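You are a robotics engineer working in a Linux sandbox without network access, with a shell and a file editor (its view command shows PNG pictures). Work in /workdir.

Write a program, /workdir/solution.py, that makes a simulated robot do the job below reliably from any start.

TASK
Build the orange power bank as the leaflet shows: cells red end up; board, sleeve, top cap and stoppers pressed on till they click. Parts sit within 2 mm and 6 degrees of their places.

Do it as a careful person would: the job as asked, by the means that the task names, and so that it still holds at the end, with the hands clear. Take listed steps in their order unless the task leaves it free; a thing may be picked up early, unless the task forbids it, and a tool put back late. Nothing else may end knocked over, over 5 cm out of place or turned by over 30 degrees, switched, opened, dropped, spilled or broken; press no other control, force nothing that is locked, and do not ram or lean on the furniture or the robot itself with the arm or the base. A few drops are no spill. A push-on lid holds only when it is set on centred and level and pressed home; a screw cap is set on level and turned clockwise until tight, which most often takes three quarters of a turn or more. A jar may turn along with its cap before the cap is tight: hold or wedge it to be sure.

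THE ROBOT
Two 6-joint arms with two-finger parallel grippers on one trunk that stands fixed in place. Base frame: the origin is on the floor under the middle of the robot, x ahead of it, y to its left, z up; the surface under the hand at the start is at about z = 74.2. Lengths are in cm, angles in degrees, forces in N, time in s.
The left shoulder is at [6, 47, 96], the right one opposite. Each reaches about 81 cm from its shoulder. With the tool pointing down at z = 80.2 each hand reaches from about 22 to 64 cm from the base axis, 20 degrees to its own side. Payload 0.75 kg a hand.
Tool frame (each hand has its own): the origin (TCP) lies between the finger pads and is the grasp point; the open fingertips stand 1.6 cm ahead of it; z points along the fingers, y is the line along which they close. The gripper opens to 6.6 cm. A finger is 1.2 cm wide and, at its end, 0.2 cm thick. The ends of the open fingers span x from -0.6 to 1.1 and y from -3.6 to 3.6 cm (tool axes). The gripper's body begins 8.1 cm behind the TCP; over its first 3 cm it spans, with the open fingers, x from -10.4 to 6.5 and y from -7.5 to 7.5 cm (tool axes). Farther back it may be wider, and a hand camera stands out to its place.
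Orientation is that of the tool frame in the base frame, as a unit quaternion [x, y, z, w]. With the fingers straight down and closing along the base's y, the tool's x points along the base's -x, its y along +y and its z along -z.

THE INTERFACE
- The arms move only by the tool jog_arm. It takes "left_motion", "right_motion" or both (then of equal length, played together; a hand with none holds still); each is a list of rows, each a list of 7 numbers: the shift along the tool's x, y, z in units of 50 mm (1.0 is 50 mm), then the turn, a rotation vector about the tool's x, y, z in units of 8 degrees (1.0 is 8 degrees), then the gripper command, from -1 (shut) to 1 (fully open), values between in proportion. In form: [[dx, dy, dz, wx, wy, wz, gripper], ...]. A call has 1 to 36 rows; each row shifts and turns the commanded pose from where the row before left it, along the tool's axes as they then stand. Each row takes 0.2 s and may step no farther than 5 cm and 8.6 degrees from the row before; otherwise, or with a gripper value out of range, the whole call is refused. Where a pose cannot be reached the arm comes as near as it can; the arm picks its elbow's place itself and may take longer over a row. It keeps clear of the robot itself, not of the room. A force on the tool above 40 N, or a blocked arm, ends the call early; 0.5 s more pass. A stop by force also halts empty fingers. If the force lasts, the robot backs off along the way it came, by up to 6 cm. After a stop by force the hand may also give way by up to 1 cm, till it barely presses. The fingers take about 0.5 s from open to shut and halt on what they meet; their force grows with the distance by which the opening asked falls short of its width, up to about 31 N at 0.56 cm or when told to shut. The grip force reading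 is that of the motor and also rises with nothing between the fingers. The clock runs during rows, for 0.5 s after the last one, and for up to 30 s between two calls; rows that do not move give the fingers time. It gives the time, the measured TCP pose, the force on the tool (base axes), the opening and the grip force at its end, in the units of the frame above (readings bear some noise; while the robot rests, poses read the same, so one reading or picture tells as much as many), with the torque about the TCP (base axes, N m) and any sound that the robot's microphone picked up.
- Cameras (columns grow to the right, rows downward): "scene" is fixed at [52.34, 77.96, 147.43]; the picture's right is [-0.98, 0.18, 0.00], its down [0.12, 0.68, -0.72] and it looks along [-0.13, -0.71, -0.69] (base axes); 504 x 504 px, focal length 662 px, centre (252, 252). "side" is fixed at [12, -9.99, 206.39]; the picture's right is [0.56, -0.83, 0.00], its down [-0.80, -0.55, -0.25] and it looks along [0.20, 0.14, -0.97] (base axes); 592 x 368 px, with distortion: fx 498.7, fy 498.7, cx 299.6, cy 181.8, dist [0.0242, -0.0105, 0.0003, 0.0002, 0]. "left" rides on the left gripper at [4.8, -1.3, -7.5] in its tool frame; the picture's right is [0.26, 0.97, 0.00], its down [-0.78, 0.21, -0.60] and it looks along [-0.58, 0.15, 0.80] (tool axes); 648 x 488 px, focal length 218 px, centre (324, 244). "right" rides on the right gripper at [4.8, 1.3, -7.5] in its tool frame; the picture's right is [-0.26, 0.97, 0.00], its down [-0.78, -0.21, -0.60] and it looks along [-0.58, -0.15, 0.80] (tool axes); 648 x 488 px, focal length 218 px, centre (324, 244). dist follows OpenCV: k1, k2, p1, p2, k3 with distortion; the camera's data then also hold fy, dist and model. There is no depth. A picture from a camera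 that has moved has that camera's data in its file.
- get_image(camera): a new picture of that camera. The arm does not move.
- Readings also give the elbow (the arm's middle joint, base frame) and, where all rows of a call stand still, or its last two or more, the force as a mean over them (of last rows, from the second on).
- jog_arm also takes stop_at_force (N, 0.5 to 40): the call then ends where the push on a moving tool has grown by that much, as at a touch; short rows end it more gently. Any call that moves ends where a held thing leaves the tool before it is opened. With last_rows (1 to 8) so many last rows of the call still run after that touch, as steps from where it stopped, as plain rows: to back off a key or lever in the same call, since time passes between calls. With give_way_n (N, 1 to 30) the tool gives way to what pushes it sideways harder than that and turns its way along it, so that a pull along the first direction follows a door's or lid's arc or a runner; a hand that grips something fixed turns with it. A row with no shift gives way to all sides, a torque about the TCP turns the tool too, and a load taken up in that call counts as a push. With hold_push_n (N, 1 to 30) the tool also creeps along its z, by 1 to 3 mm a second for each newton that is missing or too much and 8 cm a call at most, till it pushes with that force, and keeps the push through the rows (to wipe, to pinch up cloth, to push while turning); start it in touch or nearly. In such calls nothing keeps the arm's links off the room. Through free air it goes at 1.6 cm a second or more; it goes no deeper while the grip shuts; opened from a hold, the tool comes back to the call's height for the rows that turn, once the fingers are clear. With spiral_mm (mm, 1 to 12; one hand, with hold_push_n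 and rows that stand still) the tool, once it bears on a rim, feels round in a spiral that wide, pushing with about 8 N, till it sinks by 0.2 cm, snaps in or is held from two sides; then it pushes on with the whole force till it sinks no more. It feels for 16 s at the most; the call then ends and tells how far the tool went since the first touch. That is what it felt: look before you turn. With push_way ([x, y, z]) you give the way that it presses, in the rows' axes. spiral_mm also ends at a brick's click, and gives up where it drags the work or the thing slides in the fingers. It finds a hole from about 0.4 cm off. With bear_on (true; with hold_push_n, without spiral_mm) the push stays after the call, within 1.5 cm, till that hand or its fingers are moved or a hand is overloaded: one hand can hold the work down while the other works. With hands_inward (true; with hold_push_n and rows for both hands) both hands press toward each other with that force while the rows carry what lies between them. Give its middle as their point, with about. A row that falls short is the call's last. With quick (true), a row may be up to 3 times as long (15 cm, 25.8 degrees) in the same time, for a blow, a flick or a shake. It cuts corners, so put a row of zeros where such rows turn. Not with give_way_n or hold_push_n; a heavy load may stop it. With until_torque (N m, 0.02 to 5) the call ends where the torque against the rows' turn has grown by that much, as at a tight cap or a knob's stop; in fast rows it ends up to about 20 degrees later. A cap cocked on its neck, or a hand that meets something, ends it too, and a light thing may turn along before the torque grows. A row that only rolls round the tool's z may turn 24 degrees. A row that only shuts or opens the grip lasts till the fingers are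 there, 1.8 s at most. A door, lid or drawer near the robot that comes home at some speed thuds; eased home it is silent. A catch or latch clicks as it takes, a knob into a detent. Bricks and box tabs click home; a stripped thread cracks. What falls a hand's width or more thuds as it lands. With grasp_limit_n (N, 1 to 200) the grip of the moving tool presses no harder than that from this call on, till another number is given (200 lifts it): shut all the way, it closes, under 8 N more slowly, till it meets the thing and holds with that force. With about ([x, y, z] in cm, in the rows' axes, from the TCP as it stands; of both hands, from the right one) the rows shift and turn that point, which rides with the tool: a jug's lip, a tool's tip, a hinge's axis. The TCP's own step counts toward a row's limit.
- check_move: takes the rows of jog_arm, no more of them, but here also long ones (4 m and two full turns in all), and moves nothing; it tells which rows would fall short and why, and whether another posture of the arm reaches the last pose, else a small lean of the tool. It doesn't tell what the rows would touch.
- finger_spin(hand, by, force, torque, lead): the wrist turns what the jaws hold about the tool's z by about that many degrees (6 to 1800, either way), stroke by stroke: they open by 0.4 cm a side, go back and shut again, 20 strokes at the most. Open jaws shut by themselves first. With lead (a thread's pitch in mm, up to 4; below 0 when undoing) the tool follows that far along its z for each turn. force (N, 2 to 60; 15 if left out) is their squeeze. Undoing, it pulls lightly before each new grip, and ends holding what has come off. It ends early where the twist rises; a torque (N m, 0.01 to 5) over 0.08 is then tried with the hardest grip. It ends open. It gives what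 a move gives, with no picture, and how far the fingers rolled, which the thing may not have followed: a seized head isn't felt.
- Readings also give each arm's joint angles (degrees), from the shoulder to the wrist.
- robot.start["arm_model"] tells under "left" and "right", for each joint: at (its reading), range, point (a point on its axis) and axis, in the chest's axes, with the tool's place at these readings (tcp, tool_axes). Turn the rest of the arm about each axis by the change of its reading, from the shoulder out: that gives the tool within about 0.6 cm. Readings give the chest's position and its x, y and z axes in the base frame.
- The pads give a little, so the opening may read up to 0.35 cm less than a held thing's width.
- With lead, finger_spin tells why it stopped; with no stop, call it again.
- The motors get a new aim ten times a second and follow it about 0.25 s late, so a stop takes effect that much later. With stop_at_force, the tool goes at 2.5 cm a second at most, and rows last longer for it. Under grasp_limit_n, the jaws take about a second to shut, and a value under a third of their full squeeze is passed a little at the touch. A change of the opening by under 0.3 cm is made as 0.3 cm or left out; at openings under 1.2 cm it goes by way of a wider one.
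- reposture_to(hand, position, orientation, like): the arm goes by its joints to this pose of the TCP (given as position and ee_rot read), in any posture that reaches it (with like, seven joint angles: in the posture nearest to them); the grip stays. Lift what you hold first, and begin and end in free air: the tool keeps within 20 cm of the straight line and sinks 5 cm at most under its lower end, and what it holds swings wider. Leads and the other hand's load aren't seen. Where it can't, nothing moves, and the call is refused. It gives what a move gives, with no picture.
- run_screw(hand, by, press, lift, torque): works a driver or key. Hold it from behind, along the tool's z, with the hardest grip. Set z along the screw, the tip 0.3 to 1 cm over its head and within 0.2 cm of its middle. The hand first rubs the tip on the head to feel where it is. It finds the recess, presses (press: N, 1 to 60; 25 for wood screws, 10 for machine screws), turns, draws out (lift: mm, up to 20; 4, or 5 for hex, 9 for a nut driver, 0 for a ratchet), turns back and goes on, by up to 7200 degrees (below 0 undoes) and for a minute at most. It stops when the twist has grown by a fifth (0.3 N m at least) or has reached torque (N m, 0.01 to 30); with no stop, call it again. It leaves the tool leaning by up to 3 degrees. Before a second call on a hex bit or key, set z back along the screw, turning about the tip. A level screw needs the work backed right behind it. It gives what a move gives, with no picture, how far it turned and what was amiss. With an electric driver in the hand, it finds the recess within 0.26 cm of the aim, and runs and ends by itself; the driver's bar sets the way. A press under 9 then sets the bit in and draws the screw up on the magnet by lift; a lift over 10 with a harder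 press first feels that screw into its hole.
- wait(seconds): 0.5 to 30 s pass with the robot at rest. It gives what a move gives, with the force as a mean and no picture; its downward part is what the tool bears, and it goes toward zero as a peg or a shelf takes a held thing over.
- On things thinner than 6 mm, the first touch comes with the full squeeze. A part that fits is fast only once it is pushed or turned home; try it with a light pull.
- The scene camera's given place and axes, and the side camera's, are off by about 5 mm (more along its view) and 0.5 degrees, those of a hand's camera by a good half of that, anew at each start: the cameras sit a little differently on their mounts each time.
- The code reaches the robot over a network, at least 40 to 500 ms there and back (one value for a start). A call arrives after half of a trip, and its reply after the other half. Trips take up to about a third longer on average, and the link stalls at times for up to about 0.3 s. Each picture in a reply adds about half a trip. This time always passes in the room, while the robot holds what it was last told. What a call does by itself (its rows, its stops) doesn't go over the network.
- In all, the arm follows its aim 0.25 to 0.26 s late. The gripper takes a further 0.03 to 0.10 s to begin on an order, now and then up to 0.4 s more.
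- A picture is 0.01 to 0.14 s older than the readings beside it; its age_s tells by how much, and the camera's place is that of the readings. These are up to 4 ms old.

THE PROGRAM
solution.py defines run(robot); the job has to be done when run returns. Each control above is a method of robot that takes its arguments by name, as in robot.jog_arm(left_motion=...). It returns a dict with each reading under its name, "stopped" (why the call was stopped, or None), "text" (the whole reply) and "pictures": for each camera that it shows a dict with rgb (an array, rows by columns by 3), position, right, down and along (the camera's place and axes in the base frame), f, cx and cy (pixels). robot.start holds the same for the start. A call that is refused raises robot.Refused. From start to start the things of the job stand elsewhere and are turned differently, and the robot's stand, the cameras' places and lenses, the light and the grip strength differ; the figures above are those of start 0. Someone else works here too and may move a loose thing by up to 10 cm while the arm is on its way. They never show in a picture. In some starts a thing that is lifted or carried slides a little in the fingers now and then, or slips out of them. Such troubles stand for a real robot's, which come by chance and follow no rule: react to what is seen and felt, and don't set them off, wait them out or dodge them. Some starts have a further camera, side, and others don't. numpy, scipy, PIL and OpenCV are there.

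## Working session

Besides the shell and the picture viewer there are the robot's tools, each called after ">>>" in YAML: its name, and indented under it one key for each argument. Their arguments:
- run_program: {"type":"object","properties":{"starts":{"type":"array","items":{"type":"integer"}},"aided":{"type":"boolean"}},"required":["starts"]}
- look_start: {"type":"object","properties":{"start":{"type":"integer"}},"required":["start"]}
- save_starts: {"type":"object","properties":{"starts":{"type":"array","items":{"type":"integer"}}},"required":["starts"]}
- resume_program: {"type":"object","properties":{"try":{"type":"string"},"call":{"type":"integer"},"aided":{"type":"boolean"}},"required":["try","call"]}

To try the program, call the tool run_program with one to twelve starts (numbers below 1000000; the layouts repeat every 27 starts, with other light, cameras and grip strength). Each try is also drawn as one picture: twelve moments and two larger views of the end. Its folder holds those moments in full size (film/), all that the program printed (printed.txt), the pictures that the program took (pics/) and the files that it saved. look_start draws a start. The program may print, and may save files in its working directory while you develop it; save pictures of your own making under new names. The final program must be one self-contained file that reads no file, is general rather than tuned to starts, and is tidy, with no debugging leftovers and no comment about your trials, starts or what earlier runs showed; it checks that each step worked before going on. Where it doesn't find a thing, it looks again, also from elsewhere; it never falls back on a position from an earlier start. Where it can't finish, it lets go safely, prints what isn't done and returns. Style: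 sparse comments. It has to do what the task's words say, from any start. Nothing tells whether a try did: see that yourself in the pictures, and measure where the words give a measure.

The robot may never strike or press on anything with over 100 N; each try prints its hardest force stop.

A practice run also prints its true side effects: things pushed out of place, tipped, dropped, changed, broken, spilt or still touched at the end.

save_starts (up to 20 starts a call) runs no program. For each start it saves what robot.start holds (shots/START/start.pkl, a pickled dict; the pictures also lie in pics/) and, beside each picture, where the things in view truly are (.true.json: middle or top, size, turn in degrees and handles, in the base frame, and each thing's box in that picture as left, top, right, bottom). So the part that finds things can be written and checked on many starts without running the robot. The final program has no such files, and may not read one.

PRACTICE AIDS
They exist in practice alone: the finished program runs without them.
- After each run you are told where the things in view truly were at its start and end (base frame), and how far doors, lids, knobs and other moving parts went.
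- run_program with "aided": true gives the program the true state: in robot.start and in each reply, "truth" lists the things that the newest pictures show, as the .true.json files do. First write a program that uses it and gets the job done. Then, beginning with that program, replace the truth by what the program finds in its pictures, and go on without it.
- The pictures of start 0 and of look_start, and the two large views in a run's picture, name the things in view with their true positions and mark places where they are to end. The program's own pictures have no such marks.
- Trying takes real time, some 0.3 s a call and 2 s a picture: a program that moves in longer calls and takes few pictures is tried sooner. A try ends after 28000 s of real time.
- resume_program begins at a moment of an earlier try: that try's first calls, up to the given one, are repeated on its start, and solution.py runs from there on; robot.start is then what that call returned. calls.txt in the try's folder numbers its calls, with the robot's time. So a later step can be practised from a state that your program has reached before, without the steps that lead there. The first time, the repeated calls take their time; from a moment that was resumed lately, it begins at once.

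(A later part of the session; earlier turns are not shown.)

>>> run_program:
  starts: [156,157,169,170,163,164]
  aided: true

```text
start 156: the program ran to its end; ended at 1234 s after 562 calls; force stops 0; side effects: none; picture: runs/038_start156/film.png
truly, at the start (base frame, cm): cell carrier middle [47.1, 6.2, 75.4], turned -58.0 degrees; lithium cell middle [43.7, 38.0, 77.4], turned 88.0 degrees; lithium cell middle [47.0, 29.5, 77.4], turned -50.0 degrees; lithium cell middle [46.4, -6.2, 77.4], turned -138.0 degrees; lithium cell middle [38.0, 30.0, 77.4], turned -34.0 degrees; lithium cell middle [37.1, 21.8, 77.4], turned 162.0 degrees; lithium cell middle [26.7, 34.5, 77.4], turned 6.0 degrees; contact frame middle [37.4, -3.1, 74.8], turned 174.0 degrees; charger board middle [57.4, 4.0, 75.0], turned -17.0 degrees; case sleeve middle [55.8, 34.7, 76.8], turned -77.0 degrees; top cap middle [26.9, 22.2, 74.7], turned 91.0 degrees; dust stopper middle [36.9, 5.1, 74.8], turned -152.0 degrees; dust stopper middle [58.8, -2.0, 74.7], turned 0.0 degrees; upper cover middle [28.5, -14.0, 74.7], turned -90.0 degrees; back shell middle [45.5, -14.5, 75.1], turned -90.0 degrees; lower cover middle [28.5, -24.0, 74.7], turned -90.0 degrees
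truly, at the end (base frame, cm): cell carrier middle [41.0, 12.4, 75.4], turned -30.0 degrees; lithium cell middle [41.6, 13.3, 77.9], turned 173.0 degrees; lithium cell middle [39.6, 14.4, 77.9], turned -78.0 degrees; lithium cell middle [42.4, 10.3, 77.9], turned -42.0 degrees; lithium cell middle [38.5, 12.5, 77.9], turned -180.0 degrees; lithium cell middle [43.4, 12.2, 77.9], turned -18.0 degrees; contact frame middle [41.0, 12.4, 81.3], turned 150.0 degrees; charger board middle [41.0, 12.4, 82.5], turned 150.0 degrees; case sleeve middle [41.0, 12.4, 79.1], turned -30.0 degrees; top cap middle [41.0, 12.4, 83.4], turned 150.0 degrees; dust stopper middle [42.7, 11.4, 84.0], turned 150.0 degrees; dust stopper middle [39.3, 13.4, 84.0], turned -30.0 degrees; speaker box middle [28.5, -37.0, 75.2], turned -90.0 degrees; camera window middle [28.0, -31.0, 75.1], turned -90.0 degrees; lower cover middle [28.5, -24.0, 74.7], turned -90.0 degrees; board cleaner bottle middle [15.0, 71.3, 103.4], turned 0.0 degrees
The power bank is built.
END calls 562 t 1233.8 cpu 247

start 157: the program ran to its end; ended at 1370 s after 625 calls; force stops 0; side effects: none; picture: runs/038_start157/film.png
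truly, at the start (base frame, cm): cell carrier middle [45.6, 7.3, 75.4], turned 7.0 degrees; lithium cell middle [48.0, 33.6, 77.4], turned -46.0 degrees; lithium cell middle [61.7, 33.3, 77.4], turned 147.0 degrees; lithium cell middle [49.8, 15.0, 77.4], turned -92.0 degrees; lithium cell middle [41.6, 41.6, 77.4], turned -27.0 degrees; lithium cell middle [54.7, 39.9, 77.4], turned 114.0 degrees; lithium cell middle [48.0, 28.4, 77.4], turned -76.0 degrees; contact frame middle [60.3, -4.5, 74.8], turned -20.0 degrees; charger board middle [56.1, 16.6, 75.0], turned 98.0 degrees; case sleeve middle [59.0, 5.1, 76.8], turned 59.0 degrees; top cap middle [39.6, 24.1, 74.7], turned 36.0 degrees; dust stopper middle [63.8, 15.9, 74.8], turned 62.0 degrees; dust stopper middle [48.3, -6.0, 74.8], turned -122.0 degrees; upper cover middle [38.5, -14.0, 74.7], turned -90.0 degrees; lower cover middle [38.5, -24.0, 74.7], turned -90.0 degrees; camera window middle [38.0, -31.0, 75.1], turned -90.0 degrees
truly, at the end (base frame, cm): cell carrier middle [41.5, 34.6, 75.4], turned 148.0 degrees; lithium cell middle [44.0, 34.3, 77.9], turned 92.0 degrees; lithium cell middle [40.9, 33.6, 77.9], turned -69.0 degrees; lithium cell middle [42.1, 35.5, 77.9], turned 66.0 degrees; lithium cell middle [40.2, 36.6, 77.9], turned 2.0 degrees; contact frame middle [41.5, 34.6, 81.3], turned -32.0 degrees; charger board middle [41.5, 34.6, 82.5], turned 148.0 degrees; case sleeve middle [41.5, 34.6, 79.1], turned -32.0 degrees; top cap middle [41.5, 34.6, 83.4], turned -32.0 degrees; dust stopper middle [43.2, 33.5, 84.0], turned 148.0 degrees; dust stopper middle [39.8, 35.6, 84.0], turned -32.0 degrees; speaker box middle [38.5, -37.0, 75.2], turned -90.0 degrees; camera window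 middle [38.0, -31.0, 75.1], turned -90.0 degrees; lower cover middle [38.5, -24.0, 74.7], turned -90.0 degrees
The power bank is built.
END calls 625 t 1369.5 cpu 357

start 169: the program ran to its end; ended at 872 s after 461 calls; force stops 0; side effects: none; picture: runs/038_start169/film.png
truly, at the start (base frame, cm): cell carrier middle [33.2, 33.3, 75.4], turned -108.0 degrees; lithium cell middle [45.7, 38.6, 77.4], turned 68.0 degrees; lithium cell middle [47.0, 29.5, 77.4], turned -50.0 degrees; lithium cell middle [57.2, 22.2, 77.4], turned 4.0 degrees; lithium cell middle [34.9, 41.9, 77.4], turned 92.0 degrees; lithium cell middle [34.6, 21.3, 77.4], turned 81.0 degrees; lithium cell middle [26.5, 16.6, 77.4], turned 38.0 degrees; contact frame middle [42.5, 18.4, 74.8], turned -88.0 degrees; charger board middle [41.4, 8.8, 75.0], turned -170.0 degrees; case sleeve middle [44.0, -1.3, 76.8], turned -105.0 degrees; top cap middle [55.9, 35.2, 74.7], turned 76.0 degrees; dust stopper middle [46.9, 6.1, 74.8], turned 32.0 degrees; dust stopper middle [59.4, 6.0, 74.5], turned -9.0 degrees; upper cover middle [28.5, -14.0, 74.7], turned -90.0 degrees; back shell middle [45.5, -14.5, 75.1], turned -90.0 degrees; board cleaner bottle middle [15.0, 71.3, 103.4], turned 0.0 degrees
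truly, at the end (base frame, cm): cell carrier middle [33.8, 26.6, 75.4], turned -75.0 degrees; lithium cell middle [32.2, 28.5, 77.9], turned -172.0 degrees; lithium cell middle [32.7, 26.3, 77.9], turned -64.0 degrees; lithium cell middle [34.3, 29.0, 77.9], turned -111.0 degrees; lithium cell middle [35.4, 24.8, 77.9], turned 72.0 degrees; lithium cell middle [33.3, 24.2, 77.9], turned 35.0 degrees; lithium cell middle [34.8, 26.9, 77.9], turned 74.0 degrees; contact frame middle [33.8, 26.6, 81.3], turned -76.0 degrees; charger board middle [33.8, 26.6, 82.5], turned -76.0 degrees; case sleeve middle [33.8, 26.6, 79.1], turned 104.0 degrees; top cap middle [33.8, 26.6, 83.4], turned -75.0 degrees; dust stopper middle [34.3, 24.7, 84.0], turned 104.0 degrees; dust stopper middle [33.3, 28.5, 84.0], turned 109.0 degrees; speaker box middle [28.5, -37.0, 75.2], turned -90.0 degrees; camera window middle [28.0, -31.0, 75.1], turned -90.0 degrees; board cleaner bottle middle [15.0, 71.3, 103.4], turned 0.0 degrees
The power bank is built.
END calls 461 t 871.5 cpu 149

start 170: the program ran to its end; ended at 1022 s after 509 calls; force stops 0; side effects: none; picture: runs/038_start170/film.png
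truly, at the start (base frame, cm): cell carrier middle [50.4, 9.6, 75.4], turned -52.0 degrees; lithium cell middle [58.8, 39.6, 77.4], turned -142.0 degrees; lithium cell middle [60.2, 33.9, 77.4], turned 102.0 degrees; lithium cell middle [58.5, 22.7, 77.4], turned -37.0 degrees; lithium cell middle [50.6, 40.2, 77.4], turned -23.0 degrees; lithium cell middle [43.0, 32.2, 77.4], turned 161.0 degrees; lithium cell middle [38.7, 16.2, 77.4], turned 135.0 degrees; contact frame middle [39.6, 8.7, 74.8], turned -117.0 degrees; charger board middle [36.3, 0.1, 75.7], turned -99.0 degrees; case sleeve middle [52.7, -2.3, 76.8], turned -55.0 degrees; top cap middle [35.7, 37.3, 74.7], turned 149.0 degrees; dust stopper middle [29.2, 24.6, 74.8], turned 90.0 degrees; dust stopper middle [58.1, 6.2, 74.8], turned -167.0 degrees; upper cover middle [33.5, -14.0, 74.7], turned -90.0 degrees; back shell middle [50.5, -14.5, 75.1], turned -90.0 degrees; lower cover middle [33.5, -24.0, 74.7], turned -90.0 degrees
truly, at the end (base frame, cm): cell carrier middle [37.1, 24.9, 75.4], turned 17.0 degrees; lithium cell middle [36.7, 26.0, 77.9], turned 50.0 degrees; lithium cell middle [38.9, 26.6, 77.9], turned -19.0 degrees; lithium cell middle [34.7, 25.3, 77.9], turned -41.0 degrees; lithium cell middle [35.3, 23.2, 77.9], turned -164.0 degrees; lithium cell middle [39.5, 24.5, 77.9], turned -153.0 degrees; lithium cell middle [37.4, 23.9, 77.9], turned 135.0 degrees; contact frame middle [37.1, 24.9, 81.3], turned 17.0 degrees; charger board middle [37.1, 24.9, 82.5], turned -163.0 degrees; case sleeve middle [37.1, 24.9, 79.1], turned -163.0 degrees; top cap middle [37.1, 24.9, 83.4], turned -163.0 degrees; dust stopper middle [39.0, 25.5, 84.0], turned 17.0 degrees; dust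 stopper middle [35.2, 24.3, 84.0], turned 15.0 degrees; board cleaner bottle middle [20.0, 71.3, 103.4], turned 0.0 degrees; speaker box middle [33.5, -37.0, 75.2], turned -90.0 degrees; camera window middle [33.0, -31.0, 75.1], turned -90.0 degrees
The power bank is built.
END calls 509 t 1021.4 cpu 160

start 163: the program ran to its end; ended at 1267 s after 537 calls; force stops 0; side effects: none; picture: runs/038_start163/film.png
truly, at the start (base frame, cm): cell carrier middle [39.0, 13.7, 75.4], turned 165.0 degrees; lithium cell middle [49.5, 37.7, 77.4], turned 157.0 degrees; lithium cell middle [50.2, 27.3, 77.4], turned 17.0 degrees; lithium cell middle [49.1, 5.8, 77.4], turned -83.0 degrees; lithium cell middle [41.7, 41.7, 77.4], turned -75.0 degrees; lithium cell middle [34.4, 39.4, 77.4], turned 136.0 degrees; lithium cell middle [36.8, 7.4, 77.4], turned -94.0 degrees; contact frame middle [43.5, -3.8, 74.8], turned 92.0 degrees; charger board middle [30.0, -5.9, 75.0], turned -165.0 degrees; case sleeve middle [53.8, 14.1, 76.8], turned -70.0 degrees; top cap middle [26.7, 6.1, 74.7], turned 161.0 degrees; dust stopper middle [37.7, 33.1, 74.8], turned 150.0 degrees; dust stopper middle [53.4, 5.8, 74.8], turned 57.0 degrees; upper cover middle [28.5, -14.0, 74.7], turned -90.0 degrees; back shell middle [45.5, -14.5, 75.1], turned -90.0 degrees; lower cover middle [28.5, -24.0, 74.7], turned -90.0 degrees
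truly, at the end (base frame, cm): cell carrier middle [33.9, 23.6, 75.4], turned -180.0 degrees; lithium cell middle [31.7, 22.5, 77.9], turned -11.0 degrees; lithium cell middle [36.1, 22.5, 77.9], turned 41.0 degrees; lithium cell middle [36.1, 24.7, 77.9], turned 173.0 degrees; lithium cell middle [33.9, 24.6, 77.9], turned 55.0 degrees; contact frame middle [33.9, 23.5, 81.3], turned 0.0 degrees; charger board middle [33.9, 23.5, 82.5], turned -180.0 degrees; case sleeve middle [33.9, 23.6, 79.1], turned 0.0 degrees; top cap middle [33.9, 23.6, 83.4], turned -180.0 degrees; dust stopper middle [31.9, 23.6, 84.0], turned -2.0 degrees; dust stopper middle [35.9, 23.6, 84.0], turned 1.0 degrees; speaker box middle [28.5, -37.0, 75.2], turned -90.0 degrees; camera window middle [28.0, -31.0, 75.1], turned -90.0 degrees; lower cover middle [28.5, -24.0, 74.7], turned -90.0 degrees; board cleaner bottle middle [15.0, 71.3, 103.4], turned 0.0 degrees; flex cable middle [40.0, -24.0, 74.8], turned -90.0 degrees
The power bank is built.
END calls 537 t 1267.0 cpu 260

start 164: the program ran to its end; ended at 832 s after 523 calls; force stops 0; side effects: none; picture: runs/038_start164/film.png
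truly, at the start (base frame, cm): cell carrier middle [50.7, 20.3, 75.4], turned -93.0 degrees; lithium cell middle [61.0, 40.4, 77.4], turned -6.0 degrees; lithium cell middle [59.8, 35.0, 77.4], turned -157.0 degrees; lithium cell middle [61.8, 25.4, 77.4], turned -96.0 degrees; lithium cell middle [49.5, 51.3, 74.9], turned 2.0 degrees; lithium cell middle [33.4, 45.9, 77.4], turned 78.0 degrees; lithium cell middle [42.8, 15.4, 77.4], turned 11.0 degrees; contact frame middle [33.8, 27.5, 74.8], turned -63.0 degrees; charger board middle [62.2, 17.0, 75.0], turned -151.0 degrees; case sleeve middle [54.9, 1.6, 76.8], turned -77.0 degrees; top cap middle [36.1, 39.4, 74.7], turned -23.0 degrees; dust stopper middle [54.9, 43.8, 74.8], turned -125.0 degrees; dust stopper middle [43.8, 20.5, 74.8], turned 59.0 degrees; upper cover middle [33.5, -9.0, 74.7], turned -90.0 degrees; back shell middle [50.5, -9.5, 75.1], turned -90.0 degrees; lower cover middle [33.5, -19.0, 74.7], turned -90.0 degrees
truly, at the end (base frame, cm): cell carrier middle [30.8, 11.8, 75.4], turned -72.0 degrees; lithium cell middle [29.0, 13.5, 77.9], turned -69.0 degrees; lithium cell middle [30.4, 9.3, 77.9], turned 143.0 degrees; lithium cell middle [32.5, 10.0, 77.9], turned -173.0 degrees; lithium cell middle [31.8, 12.1, 77.9], turned 97.0 degrees; lithium cell middle [29.7, 11.4, 77.9], turned 0.0 degrees; contact frame middle [30.8, 11.7, 81.3], turned -72.0 degrees; charger board middle [30.8, 11.7, 82.5], turned 108.0 degrees; case sleeve middle [30.8, 11.8, 79.1], turned -72.0 degrees; top cap middle [30.8, 11.8, 83.4], turned -72.0 degrees; dust stopper middle [30.2, 13.7, 84.0], turned 108.0 degrees; dust stopper middle [31.4, 9.9, 84.0], turned 108.0 degrees; speaker box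 middle [33.5, -32.0, 75.2], turned -90.0 degrees; camera window middle [33.0, -26.0, 75.1], turned -90.0 degrees; lower cover middle [33.5, -19.0, 74.7], turned -90.0 degrees
The power bank is built.
END calls 523 t 831.8 cpu 121
```

```bash
cd /workdir && ./sm 038
```

```text
--- runs/038_start156
42:== restage carrier left 9.1 [47.38 6.87 74.2 ] -> [40.7 13.4 74.2] [0. 0. 1.] lean 6 skew 0
167:== restage board left 10.2 [57.7 4.73 74.21] -> [33.2 29.9 74.2] [0. 0. 1.] lean 24 skew 0
192:== restage sleeve left 18.3 [59.96 36.58 76.81] -> [30.2 34.4 74.2] [0. 0. 1.] lean 32 skew 0
283:== shove stopper right 26.6 [58.74 -2.89 74.6 ] [-0.99 2.73 0. ] lean 30
285:!! stopper 2 the stopper is not where it was
308:== restage stopper left 16.4 [60.33 2.89 74.52] -> [54.2 38.9 74.2] [0. 0. 1.] lean 48 skew 0
--- runs/038_start157
37:== restage carrier left 7.9 [45.69 8.23 74.2 ] -> [40.1 35.9 74.2] [0. 0. 1.] lean 6 skew 0
126:== cell 6 4.7 [54.14 41.15 74.2 ] lean 6 1.8 0.0
130: TEXT stopped in row 5 (left hand): the held thing left the tool
131:!! cell 6 the cell did not come up with the hand
141:== cell 6 4.7 [54.03 41.2 74.24] lean 6 1.8 0.0
244:== restage frame right 38.1 [65.59 -4.42 74.31] -> [37.1 -3.1 74.2] [0. 0. 1.] lean 36 skew 20
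285:== restage sleeve left 40.1 [55.36 8.45 76.81] -> [55.18 16.48 76.8 ] [0. 1. 0.] lean 32 skew 0
293:== restage sleeve left 15.8 [55.33 16.42 76.85] -> [52.1 13.4 74.2] [0. 0. 1.] lean 45 skew 0
--- runs/038_start163
37:== restage carrier left 10.3 [38.46 13.68 74.2 ] -> [32.45 24.5 74.2 ] [0. 0. 1.] lean 12 skew 0
107:== cell 5 4.6 [48.61 5.79 74.19] lean 12 1.8 0.0
111: TEXT stopped in row 5 (left hand): the held thing left the tool
112:!! cell 5 the cell did not come up with the hand
139:== cell 5 4.6 [48.45 5.92 74.14] lean 12 1.8 0.0
208:== restage sleeve left 13.1 [57.43 15.63 76.82] -> [42.95 12.5 74.2 ] [0. 0. 1.] lean 45 skew 0
248:== stopper 1 4.4 [53.02 5.68 74.16] lean 12 1.0 0.0
264: TEXT heard: pop
274:== restage stopper left 19.8 [37.13 33.21 74.21] -> [41.45 11. 74.2 ] [0. 0. 1.] lean 0 skew 30
279: TEXT heard: thud | stopped in row 11 (left hand): the held thing left the tool
280:!! stopper 2 the arm was stopped on its way
309:== stopper 2 15.9 [36.5 45.1 74.6] lean 54 1.8 2.0
--- runs/038_start164
38:== restage carrier left 15.1 [50.01 19.51 74.21] -> [29.75 11.75 74.2 ] [0. 0. 1.] lean 0 skew 0
128:== restage cell left 16.0 [49.35 47.13 75.1 ] -> [44.75 11.75 74.2 ] [0. 0. 1.] lean 18 skew 0
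216:== restage sleeve left 15.1 [58.18 1.58 76.8 ] -> [44.75 10.25 74.2 ] [0. 0. 1.] lean 45 skew 0
241:== top cap 6.2 [35.68 38.89 74.2 ] lean 0 5.2 0.0
243:!! top cap the cap is not where it was
250:== top cap 5.7 [40.69 45.9 74.22] lean 0 5.2 0.0
--- runs/038_start169
37:== restage carrier left 11.0 [33.08 33.34 74.21] -> [32.9 27.05 74.2 ] [0. 0. 1.] lean 6 skew 0
171:== restage sleeve left 13.3 [48.1 -2.54 76.8 ] -> [40.4 12.05 74.2 ] [0. 0. 1.] lean 45 skew 0
227:== restage stopper left 41.8 [58.76 5.94 74.54] -> [40.7 14.07 74.7 ] [-1. 0. 0.] lean 30 skew -10
--- runs/038_start170
38:== restage carrier left 7.4 [50.77 9.01 74.2 ] -> [36.95 24.95 74.2 ] [0. 0. 1.] lean 6 skew 0
146:== restage frame left 7.0 [39.89 8.23 74.18] -> [45.95 12.95 74.2 ] [0. 0. 1.] lean 6 skew 0
184:== restage sleeve right 29.7 [56.53 -0.54 76.8 ] -> [45.95 5.45 74.2 ] [0. 0. 1.] lean 32 skew 0
186:== restage sleeve right 30.0 [56.53 -0.54 76.8 ] -> [45.95 5.45 74.2 ] [0. 0. 1.] lean 32 skew 0
188:!! sleeve the sleeve is not where it was
210:== restage sleeve right 29.9 [64.39 -1.21 76.86] -> [45.95 5.45 74.2 ] [0. 0. 1.] lean 32 skew 0
```

View /workdir/runs/038_start156/film.png

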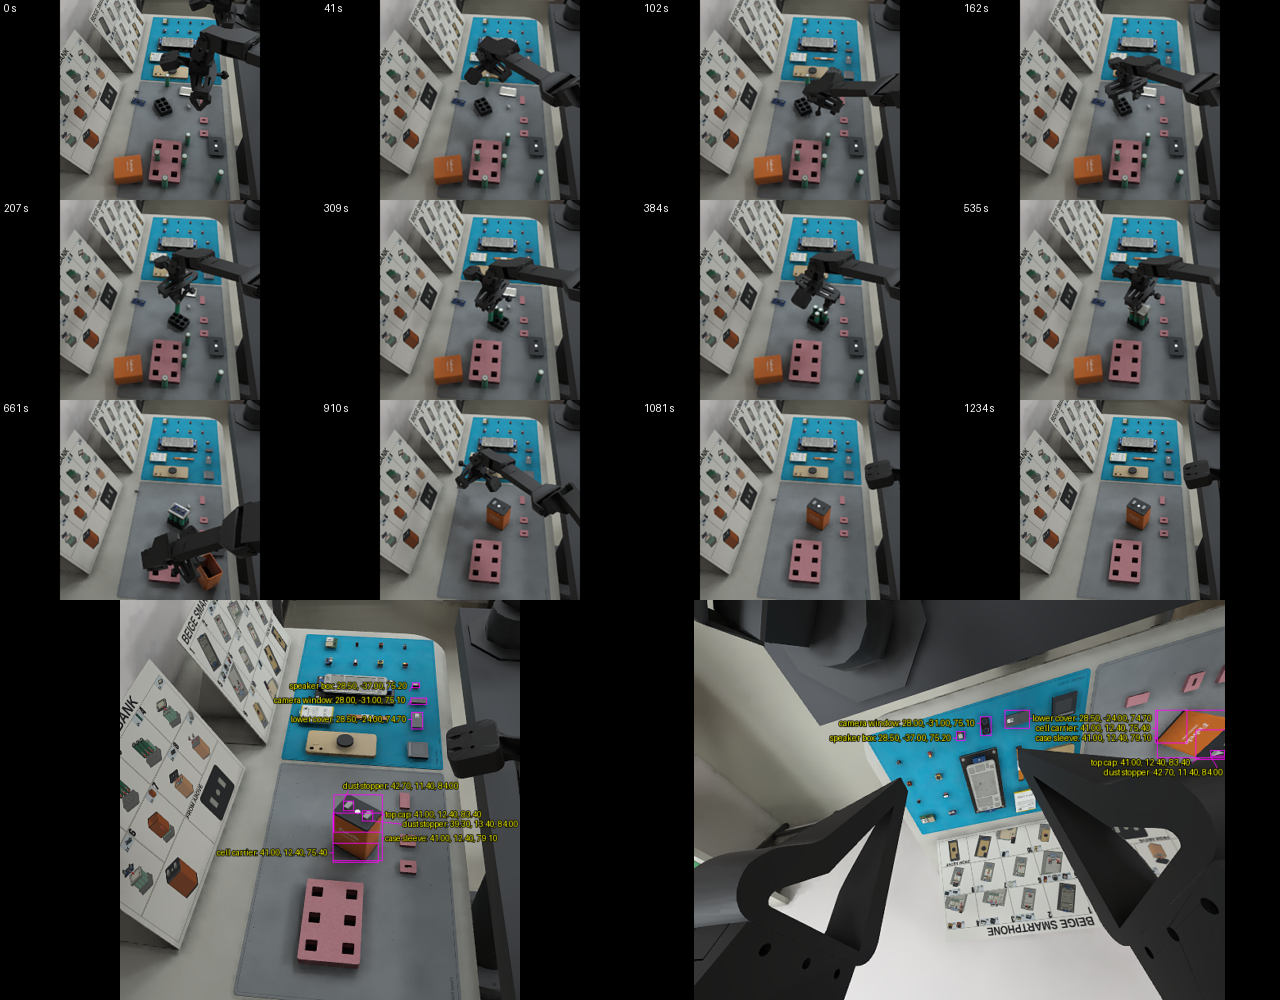

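```bash
cd /workdir && cat src/a_geom.py src/b_kin.py src/c_arm.py
```

```text
"""Builds the orange power bank with a soft, roughly calibrated two-arm robot.

Lengths are in cm, angles in radians unless a name says otherwise; poses are 4x4 matrices.
"""
import collections
import contextlib
import copy
import functools
import itertools
import re

import cv2
import numpy as np
from scipy.ndimage import gaussian_filter1d
from scipy.optimize import least_squares
from scipy.spatial.distance import cdist
from scipy.spatial.transform import Rotation

DEG = np.pi / 180
MAT_Z = 74.2


class Failed(Exception):
    """A step did not work."""


class NoWay(Failed):
    """The hand has not moved, for want of room."""


# ---------------------------------------------------------------- geometry

def turn(axis, angle):
    """Pose(s) that turn about the x, y or z axis (0, 1, 2)."""
    angle = np.asarray(angle, float)
    T = np.tile(np.eye(4), angle.shape + (1, 1))
    i, j = (axis + 1) % 3, (axis + 2) % 3
    T[..., i, i] = T[..., j, j] = np.cos(angle)
    T[..., j, i] = np.sin(angle)
    T[..., i, j] = -np.sin(angle)
    return T


def shift(x=0.0, y=0.0, z=0.0):
    v = np.stack(np.broadcast_arrays(x, y, z), -1)
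    T = np.tile(np.eye(4), v.shape[:-1] + (1, 1))
    T[..., :3, 3] = v
    return T


def make_pose(position, rotation):
    T = shift(*np.moveaxis(np.asarray(position, float), -1, 0))
    T[..., :3, :3] = rotation
    return T


def twist(v):
    """Pose(s) from a shift and a rotation vector."""
    v = np.asarray(v, float)
    R = Rotation.from_rotvec(v[..., 3:].reshape(-1, 3)).as_matrix()
    return make_pose(v[..., :3], R.reshape(v.shape[:-1] + (3, 3)))


def untwist(T):
    w = Rotation.from_matrix(T[..., :3, :3].reshape(-1, 3, 3)).as_rotvec()
    return np.concatenate([T[..., :3, 3], w.reshape(T.shape[:-2] + (3,))], -1)


def inv(T):
    R = np.swapaxes(T[..., :3, :3], -1, -2)
    return make_pose(-(R @ T[..., :3, 3:])[..., 0], R)


def apply(T, points):
    return np.atleast_2d(points) @ np.swapaxes(T[..., :3, :3], -1, -2) + T[..., None, :3, 3]


def pos(T):
    return T[..., :3, 3]


def yaw_of(T):
    return np.arctan2(T[..., 1, 0], T[..., 0, 0])


def norm(v):
    return np.sqrt(np.einsum("...k,...k->...", v, v))


def unit(v):
    return v / np.maximum(norm(v), 1e-9)[..., None]


def placed(x, y, z, yaw=0.0):
    return shift(x, y, z) @ turn(2, yaw)


def raised(T, height):
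    return shift(z=height) @ T


def gap(A, B):
    """Shift and rotation vector, in the base axes, that lead from pose A to pose B."""
    return untwist(make_pose(pos(B) - pos(A), B[..., :3, :3] @ np.swapaxes(A[..., :3, :3], -1, -2)))


def blend(A, B, t):
    d = np.multiply.outer(t, gap(A, B))
    return make_pose(pos(A) + d[..., :3], twist(d)[..., :3, :3] @ A[:3, :3])


def grid(*axes):
    return np.stack(np.meshgrid(*axes, indexing="ij"), -1).reshape(-1, len(axes))


def span(half, step):
    return np.arange(-round(half / step), round(half / step) + 1) * step


DOWN = turn(1, np.pi)
def note(*a):  #DBG
    with open("log.txt", "a") as f: print(*a, file=f)  #DBG
def trace(arm, reply):  #DBG
    odd = [l for l in reply["text"].splitlines() if not l.startswith(("left_", "right_", "t:", "chest"))]  #DBG
    odd = [l for l in odd if l.strip() not in ("done", "") and "force on the tool changed" not in l and "joints allow" not in l and "stops so far" not in l]  #DBG
    if hasattr(arm, "aim"): open("lag.txt", "a").write("%s %s %s %s\n" % (getattr(arm.robot, "n", 0), arm.side[0], (arm.ik(arm.aim) - arm.q) / DEG, pos(arm.aim)))  #DBG
    if odd: note("   TEXT", " | ".join(odd)[:300])  #DBG
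    arm.grip_force = reply[arm.side + "_gripper_force"]  #DBG
from a_geom import *  #DEV


# ---------------------------------------------------------------- kinematics

JOINTS = [0, 1, 3, 4, 5, 6]
LIMIT_MARGINS = [5, 2.5, 5, 5, 5, 5]
STAND, LINKS, PLACE = slice(18, 21), slice(21, 23), [0, 18, 19, 20, 23, 24]


class Kinematics:
    """One arm: its nominal model, and the errors between its readings and its true place."""

    def __init__(self, start, side):
        model = start["arm_model"][side]
        points = np.array(model["point"])[JOINTS]
        axes = np.array(model["axis"])[JOINTS]
        at = np.array(model["at"])[JOINTS] * DEG
        self.limits = (np.array(model["range"])[JOINTS] + np.outer(LIMIT_MARGINS, [1, -1])) * DEG
        self.sense = np.sign(axes[0, 2])
        self.shoulder = points[1] + np.round(start["chest position"], 1)
        upper = points[2] - points[1]
        self.crank = np.arctan2(np.cross(axes[1], [0, 0, 1]) @ upper, upper[2]) - at[1]
        self.links = norm(np.array([upper, points[4] - points[2]]))
        self.hand = norm(model["tcp"] - points[4])
        self.trim = np.eye(4)
        tool = Rotation.from_matrix(np.array(model["tool_axes"]).T).as_matrix()
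        self.trim[:3, :3] = self.fk(at)[:3, :3].T @ tool
        s = self.sense
        axes = [[-0.2560 * s, -0.7757, -0.5768], [0.9667, -0.2054 * s, -0.1527 * s], [0, -0.5968, 0.8024]]
        self.nominal_mount = make_pose([4.825, 1.285 * s, -7.428], Rotation.from_matrix(axes).as_matrix())
        self.set_errors(np.zeros(len(ERROR_SPREAD)))

    def frames(self, q, stretch=0):
        q, links = np.asarray(q, float), self.links + stretch
        base = shift(*self.shoulder) @ turn(2, self.sense * q[..., 0])
        upper = base @ turn(1, q[..., 1] + self.crank)
        elbow = upper @ shift(z=links[0]) @ turn(1, q[..., 2] - self.crank)
        fore = elbow @ shift(z=links[1]) @ turn(2, self.sense * q[..., 3])
        wrist = fore @ turn(1, q[..., 4])
        tool = wrist @ turn(2, self.sense * q[..., 5]) @ shift(z=self.hand) @ self.trim
        return base, upper, elbow, fore, wrist, tool

    def fk(self, q, stretch=0):
        return self.frames(q, stretch)[-1]

    def jacobian(self, q):
        frames = self.frames(q)
        axes = np.stack([F[..., :3, k] * (self.sense if k == 2 else 1)
                         for F, k in zip(frames, (2, 1, 1, 2, 1, 2))], -2)
        levers = np.stack([pos(frames[-1]) - pos(F) for F in frames], -2)
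        return np.swapaxes(np.concatenate([np.cross(axes, levers), axes], -1), -1, -2)

    def ik(self, T, stretch=0):
        """Joint angles with the elbow up; NaN where the pose is out of reach."""
        T = T @ inv(self.trim)
        upper, fore = self.links + stretch
        d = pos(T) - self.hand * T[..., :3, 2] - self.shoulder
        azimuth = np.arctan2(d[..., 1], d[..., 0])
        c = (norm(d) ** 2 - upper ** 2 - fore ** 2) / (2 * upper * fore)
        bend = np.where(np.abs(c) <= 1, np.arccos(np.clip(c, -1, 1)), np.nan)
        lean = (np.arctan2(norm(d[..., :2]), d[..., 2])
                - np.arctan2(fore * np.sin(bend), upper + fore * np.cos(bend)))
        M = np.swapaxes(turn(2, azimuth) @ turn(1, lean + bend), -1, -2) @ T
        return np.stack([self.sense * azimuth, lean - self.crank, bend + self.crank,
                         self.sense * np.arctan2(M[..., 1, 2], M[..., 0, 2]),
                         np.arccos(np.clip(M[..., 2, 2], -1, 1)),
                         self.sense * np.arctan2(M[..., 2, 1], -M[..., 2, 0])], -1)

    def gravity(self, q):
        """Rough torques (N m) of the arm's own weight on its joints."""
        _, upper, elbow, _, wrist, tool = self.frames(q)
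        J = self.jacobian(q)
        masses = ((2, 8.0, (pos(upper) + pos(elbow)) / 2), (3, 7.0, (pos(elbow) + pos(wrist)) / 2),
                  (6, 8.0, pos(tool @ shift(-1.2, 0, -12))))
        torque = np.zeros(np.shape(q))
        for joints, weight, centre in masses:
            lever = (centre - pos(tool))[..., None]
            rise = J[..., 2, :] + J[..., 3, :] * lever[..., 1, :] - J[..., 4, :] * lever[..., 0, :]
            torque[..., :joints] -= weight * rise[..., :joints] / 100
        return torque

    def set_errors(self, errors):
        self.errors = errors
        self.mount = shift(*errors[12:15]) @ self.nominal_mount @ twist(np.r_[0, 0, 0, errors[15:18]])
        self.stand = shift(*self.shoulder) @ twist(np.r_[errors[23:], errors[STAND], 0]) @ shift(*-self.shoulder)

    def slack(self, q):
        return self.errors[:6] + self.errors[6:12] * self.gravity(q)

    def true_pose(self, q):
        return self.stand @ self.fk(q + self.slack(q), self.errors[LINKS])

    def readings_for(self, T):
        q = self.ik(inv(self.stand) @ T, self.errors[LINKS])
        return q - self.slack(q - self.errors[:6])


ERROR_SPREAD = np.concatenate([
    np.array([0.7, 0.7, 0.7, 2.5, 2.5, 2.5]) * DEG,      # joint offsets
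    np.array([0.001, 0.04, 0.06, 0.2, 0.3, 0.001]) * DEG,  # joint give per N m
    [0.2, 0.2, 0.2], np.array([0.3, 0.3, 0.3]) * DEG,      # the camera on its mount
    [0.4, 0.7 * DEG, 0.7 * DEG],                           # height and tilt of the shoulder
    [0.15, 0.15],                                          # lengths of the links
    [0.4, 0.4]])                                           # place of the shoulder
from b_kin import *  #DEV


# ---------------------------------------------------------------- one arm and its gripper

ROW_UNITS = np.array([5, 5, 5, 8 * DEG, 8 * DEG, 8 * DEG])
WIDE = 6.6
FRICTION_BAND = np.array([0.14, 0.20, 0.42, 0.12, 0.20, 0.12]) * DEG
STIFFNESS = np.array([280, 280, 230, 110, 110, 60])  # N m per radian


class Arm(Kinematics):
    """Moves one hand to true poses, making up for the friction in its joints."""

    def __init__(self, robot, side):
        super().__init__(robot.start, side)
        self.robot, self.side = robot, side
        self.grip = WIDE
        self.snapped, self.mishaps = False, []
        self.note(robot.start)
        self.way, self.bias = np.eye(6)[1], np.zeros((2, 6))
        self.aim = self.pose

    def anchor(self):
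        """Orders the arm to stay where it is. Rows only change the order, which a stop leaves unknown."""
        order = self.q + self.lag(self.q, self.way)
        self.aim = self.fk(order)
        try:
            self.note(self.robot.reposture_to(
                hand=self.side, position=pos(self.aim).tolist(), like=np.insert(order / DEG, 2, 0).tolist(),
                orientation=Rotation.from_matrix(self.aim[:3, :3]).as_quat().tolist()))
        except self.robot.Refused as refusal:
            note("   TEXT anchor refused", refusal)  #DBG
            self.aim = self.fk(self.q)

    def note(self, reply):
        side = self.side
        q = np.array(reply[side + "_joint angles"])[JOINTS] * DEG
        read = make_pose(reply[side + "_position"], Rotation.from_quat(reply[side + "_ee_rot"]).as_matrix())
        trust = 1 / np.array([0.02] * 3 + [0.05 * DEG] * 3 + [0.035 * DEG] * 6)
        A = np.vstack([self.jacobian(q), np.eye(6)]) * trust[:, None]
        self.q = q + np.linalg.lstsq(A, np.r_[gap(self.fk(q), read), np.zeros(6)] * trust, rcond=None)[0]
        self.opening = reply[side + "_opening"]
        self.force = np.array(reply[side + "_force"])
        self.listen(reply)
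        trace(self, reply)  #DBG

    def listen(self, reply):
        """Notes a part's clicking home, and its coming off again."""
        for line in reply["text"].splitlines():
            for sound in re.findall(r"\b(snap|click|pop)", line) if line.startswith("heard") else []:
                self.snapped = sound != "pop"

    @property
    def pose(self):
        return self.true_pose(self.q)

    def lag(self, q, way):
        """How far the order has to lead each joint when it moves that way."""
        lag = FRICTION_BAND * way + self.bias[1] * (1 + way) / 2 + self.bias[0] * (1 - way) / 2
        lag[1] += ((way[1] - 1) * abs(self.gravity(q)[1]) * 0.09 - 0.5) * DEG
        return lag

    def send(self, orders, rest=0, **options):
        """Plays joint orders as rows. Tells whether all of them ran."""
        if not np.isfinite(orders).all():
            raise Failed("the way is out of reach")
        rows = []
        for goal in self.fk(orders):
            size = np.abs(gap(self.aim, goal))
            count = int(max(norm(size[:3]) / 4.8, norm(size[3:]) / (8.4 * DEG))) + 1
            for T in blend(self.aim, goal, np.arange(1, count + 1) / count):
                rows.append(np.round(untwist(inv(self.aim) @ T) / ROW_UNITS, 3))
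                self.aim = self.aim @ twist(rows[-1] * ROW_UNITS)
        rows = [[*map(float, row), 2 * self.grip / WIDE - 1] for row in rows + [np.zeros(6)] * rest]
        for first in range(0, len(rows), 36):
            reply = self.robot.jog_arm(**{self.side + "_motion": rows[first:first + 36]}, **options)
            self.note(reply)
            if reply["stopped"] or "out of reach" in reply["text"]:
                self.way = np.zeros(6)
                self.anchor()
                return False
        return True

    def follow(self, path, learn=0.3, **options):
        """Leads the joints along a path of readings; those that are to stay keep their orders."""
        if not np.isfinite(path).all():
            raise Failed("the way is out of reach")
        moving = np.abs(np.array(path) - self.q).max(0) > 0.02 * DEG
        orders, kept, last = [], self.ik(self.aim), self.q
        for q in path:
            self.way = np.clip(self.way + moving * (q - last) / (0.03 * DEG), -1, 1)
            orders.append(np.where(moving, q + self.lag(q, self.way), kept))
            last = q
        if not self.send(np.array(orders), **options):
            return False
        miss = learn * moving * np.clip(last - self.q, -0.4 * DEG, 0.4 * DEG) * [1, 1, 1, 0.5, 0.5, 0.5]
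        self.bias = np.clip(self.bias + miss * np.where([self.way < 0, self.way > 0], 1, 0.3), -2.5 * DEG, 2.5 * DEG)
        return True

    def straight(self, A, B, step):
        """Readings along the straight way from one pose to another, with a gentle start."""
        d = gap(A, B)
        count = int(max(norm(d[:3]) / step, norm(d[3:]) / (step * 3 * DEG))) + 1
        t = np.arange(1, count + 1) / count
        return self.readings_for(blend(A, B, np.r_[min(0.2 / count, 0.05), t] if count > 1 else t))

    def sweep(self, start, end, step):
        """Readings from one posture to another, with a gentle start and end."""
        poses = self.fk(np.linspace(start, end, 9))
        d = gap(poses[:-1], poses[1:])
        count = int(max(norm(d[:, :3]).sum() / step, norm(d[:, 3:]).sum() / (7 * DEG))) + 1
        t = np.cumsum(np.r_[0.4, np.ones(count), 0.4])
        return start + np.outer(t / t[-1], end - start)

    def line(self, goal, step=1.0, **options):
        return self.follow(self.straight(self.pose, goal, step), rest=1, **options)

    def place_of(self, point):
        return apply(self.pose, point)[0]

    def levered(self, q, point, place):
        """Readings that bring a point of the tool to a place with the wrist left as it is."""
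        q = q.copy()
        for _ in range(2):
            T, J = self.true_pose(q), self.jacobian(q)
            here = apply(T, point)[0]
            q[:3] += np.linalg.solve(J[:3, :3] + np.cross(J[3:, :3].T, here - pos(T)).T, place - here)
        return q

    def nudge(self, point, place, learn=0.5):
        """A small step by the big joints alone, as the wrist's joints stick and jump."""
        q = self.levered(self.q, point, place)
        if abs(q[0] - self.q[0]) < 0.06 * DEG:
            q[0] = self.q[0]
        if not self.follow([q], learn, rest=1):
            raise Failed("the hand met something")
        return self.place_of(point) - place

    def poised(self, goal, point, offset):
        """The pose from which a nudge, against the offset, leads to the goal."""
        return self.true_pose(self.levered(self.readings_for(goal), point, apply(goal, point)[0] + offset))

    def press(self, point, floor, most):
        """Pushes straight down at a point of the tool, harder step by step, till it clicks or is at the floor."""
        order, idle = self.ik(self.aim), self.force[2]
        J, start, push = self.jacobian(self.q), self.place_of(point), 0.0
        lever = J[2] + np.cross(J[3:].T, start - pos(self.pose))[:, 2]
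        while not self.snapped and self.force[2] - min(idle, 0) < most - 1.5 and push < 2 * most:
            moved = self.place_of(point) - start
            if norm(moved[:2]) > 0.5 or start[2] + moved[2] < floor:
                break
            push += np.clip(most - self.force[2], 2, 6)
            if not self.send(np.array([order - push * lever / 100 / STIFFNESS]), rest=1):
                return
            note("   push %.0f" % push, self.force, self.place_of(point) - start, "%.2f" % (self.place_of(point)[2] - floor), self.snapped)  #DBG
        self.way *= 0
        self.send(np.array([self.q + self.lag(self.q, self.way)]))

        self.grip = float(np.clip(opening, 0, WIDE))
        self.send(np.zeros((0, 6)), rest=2)
```

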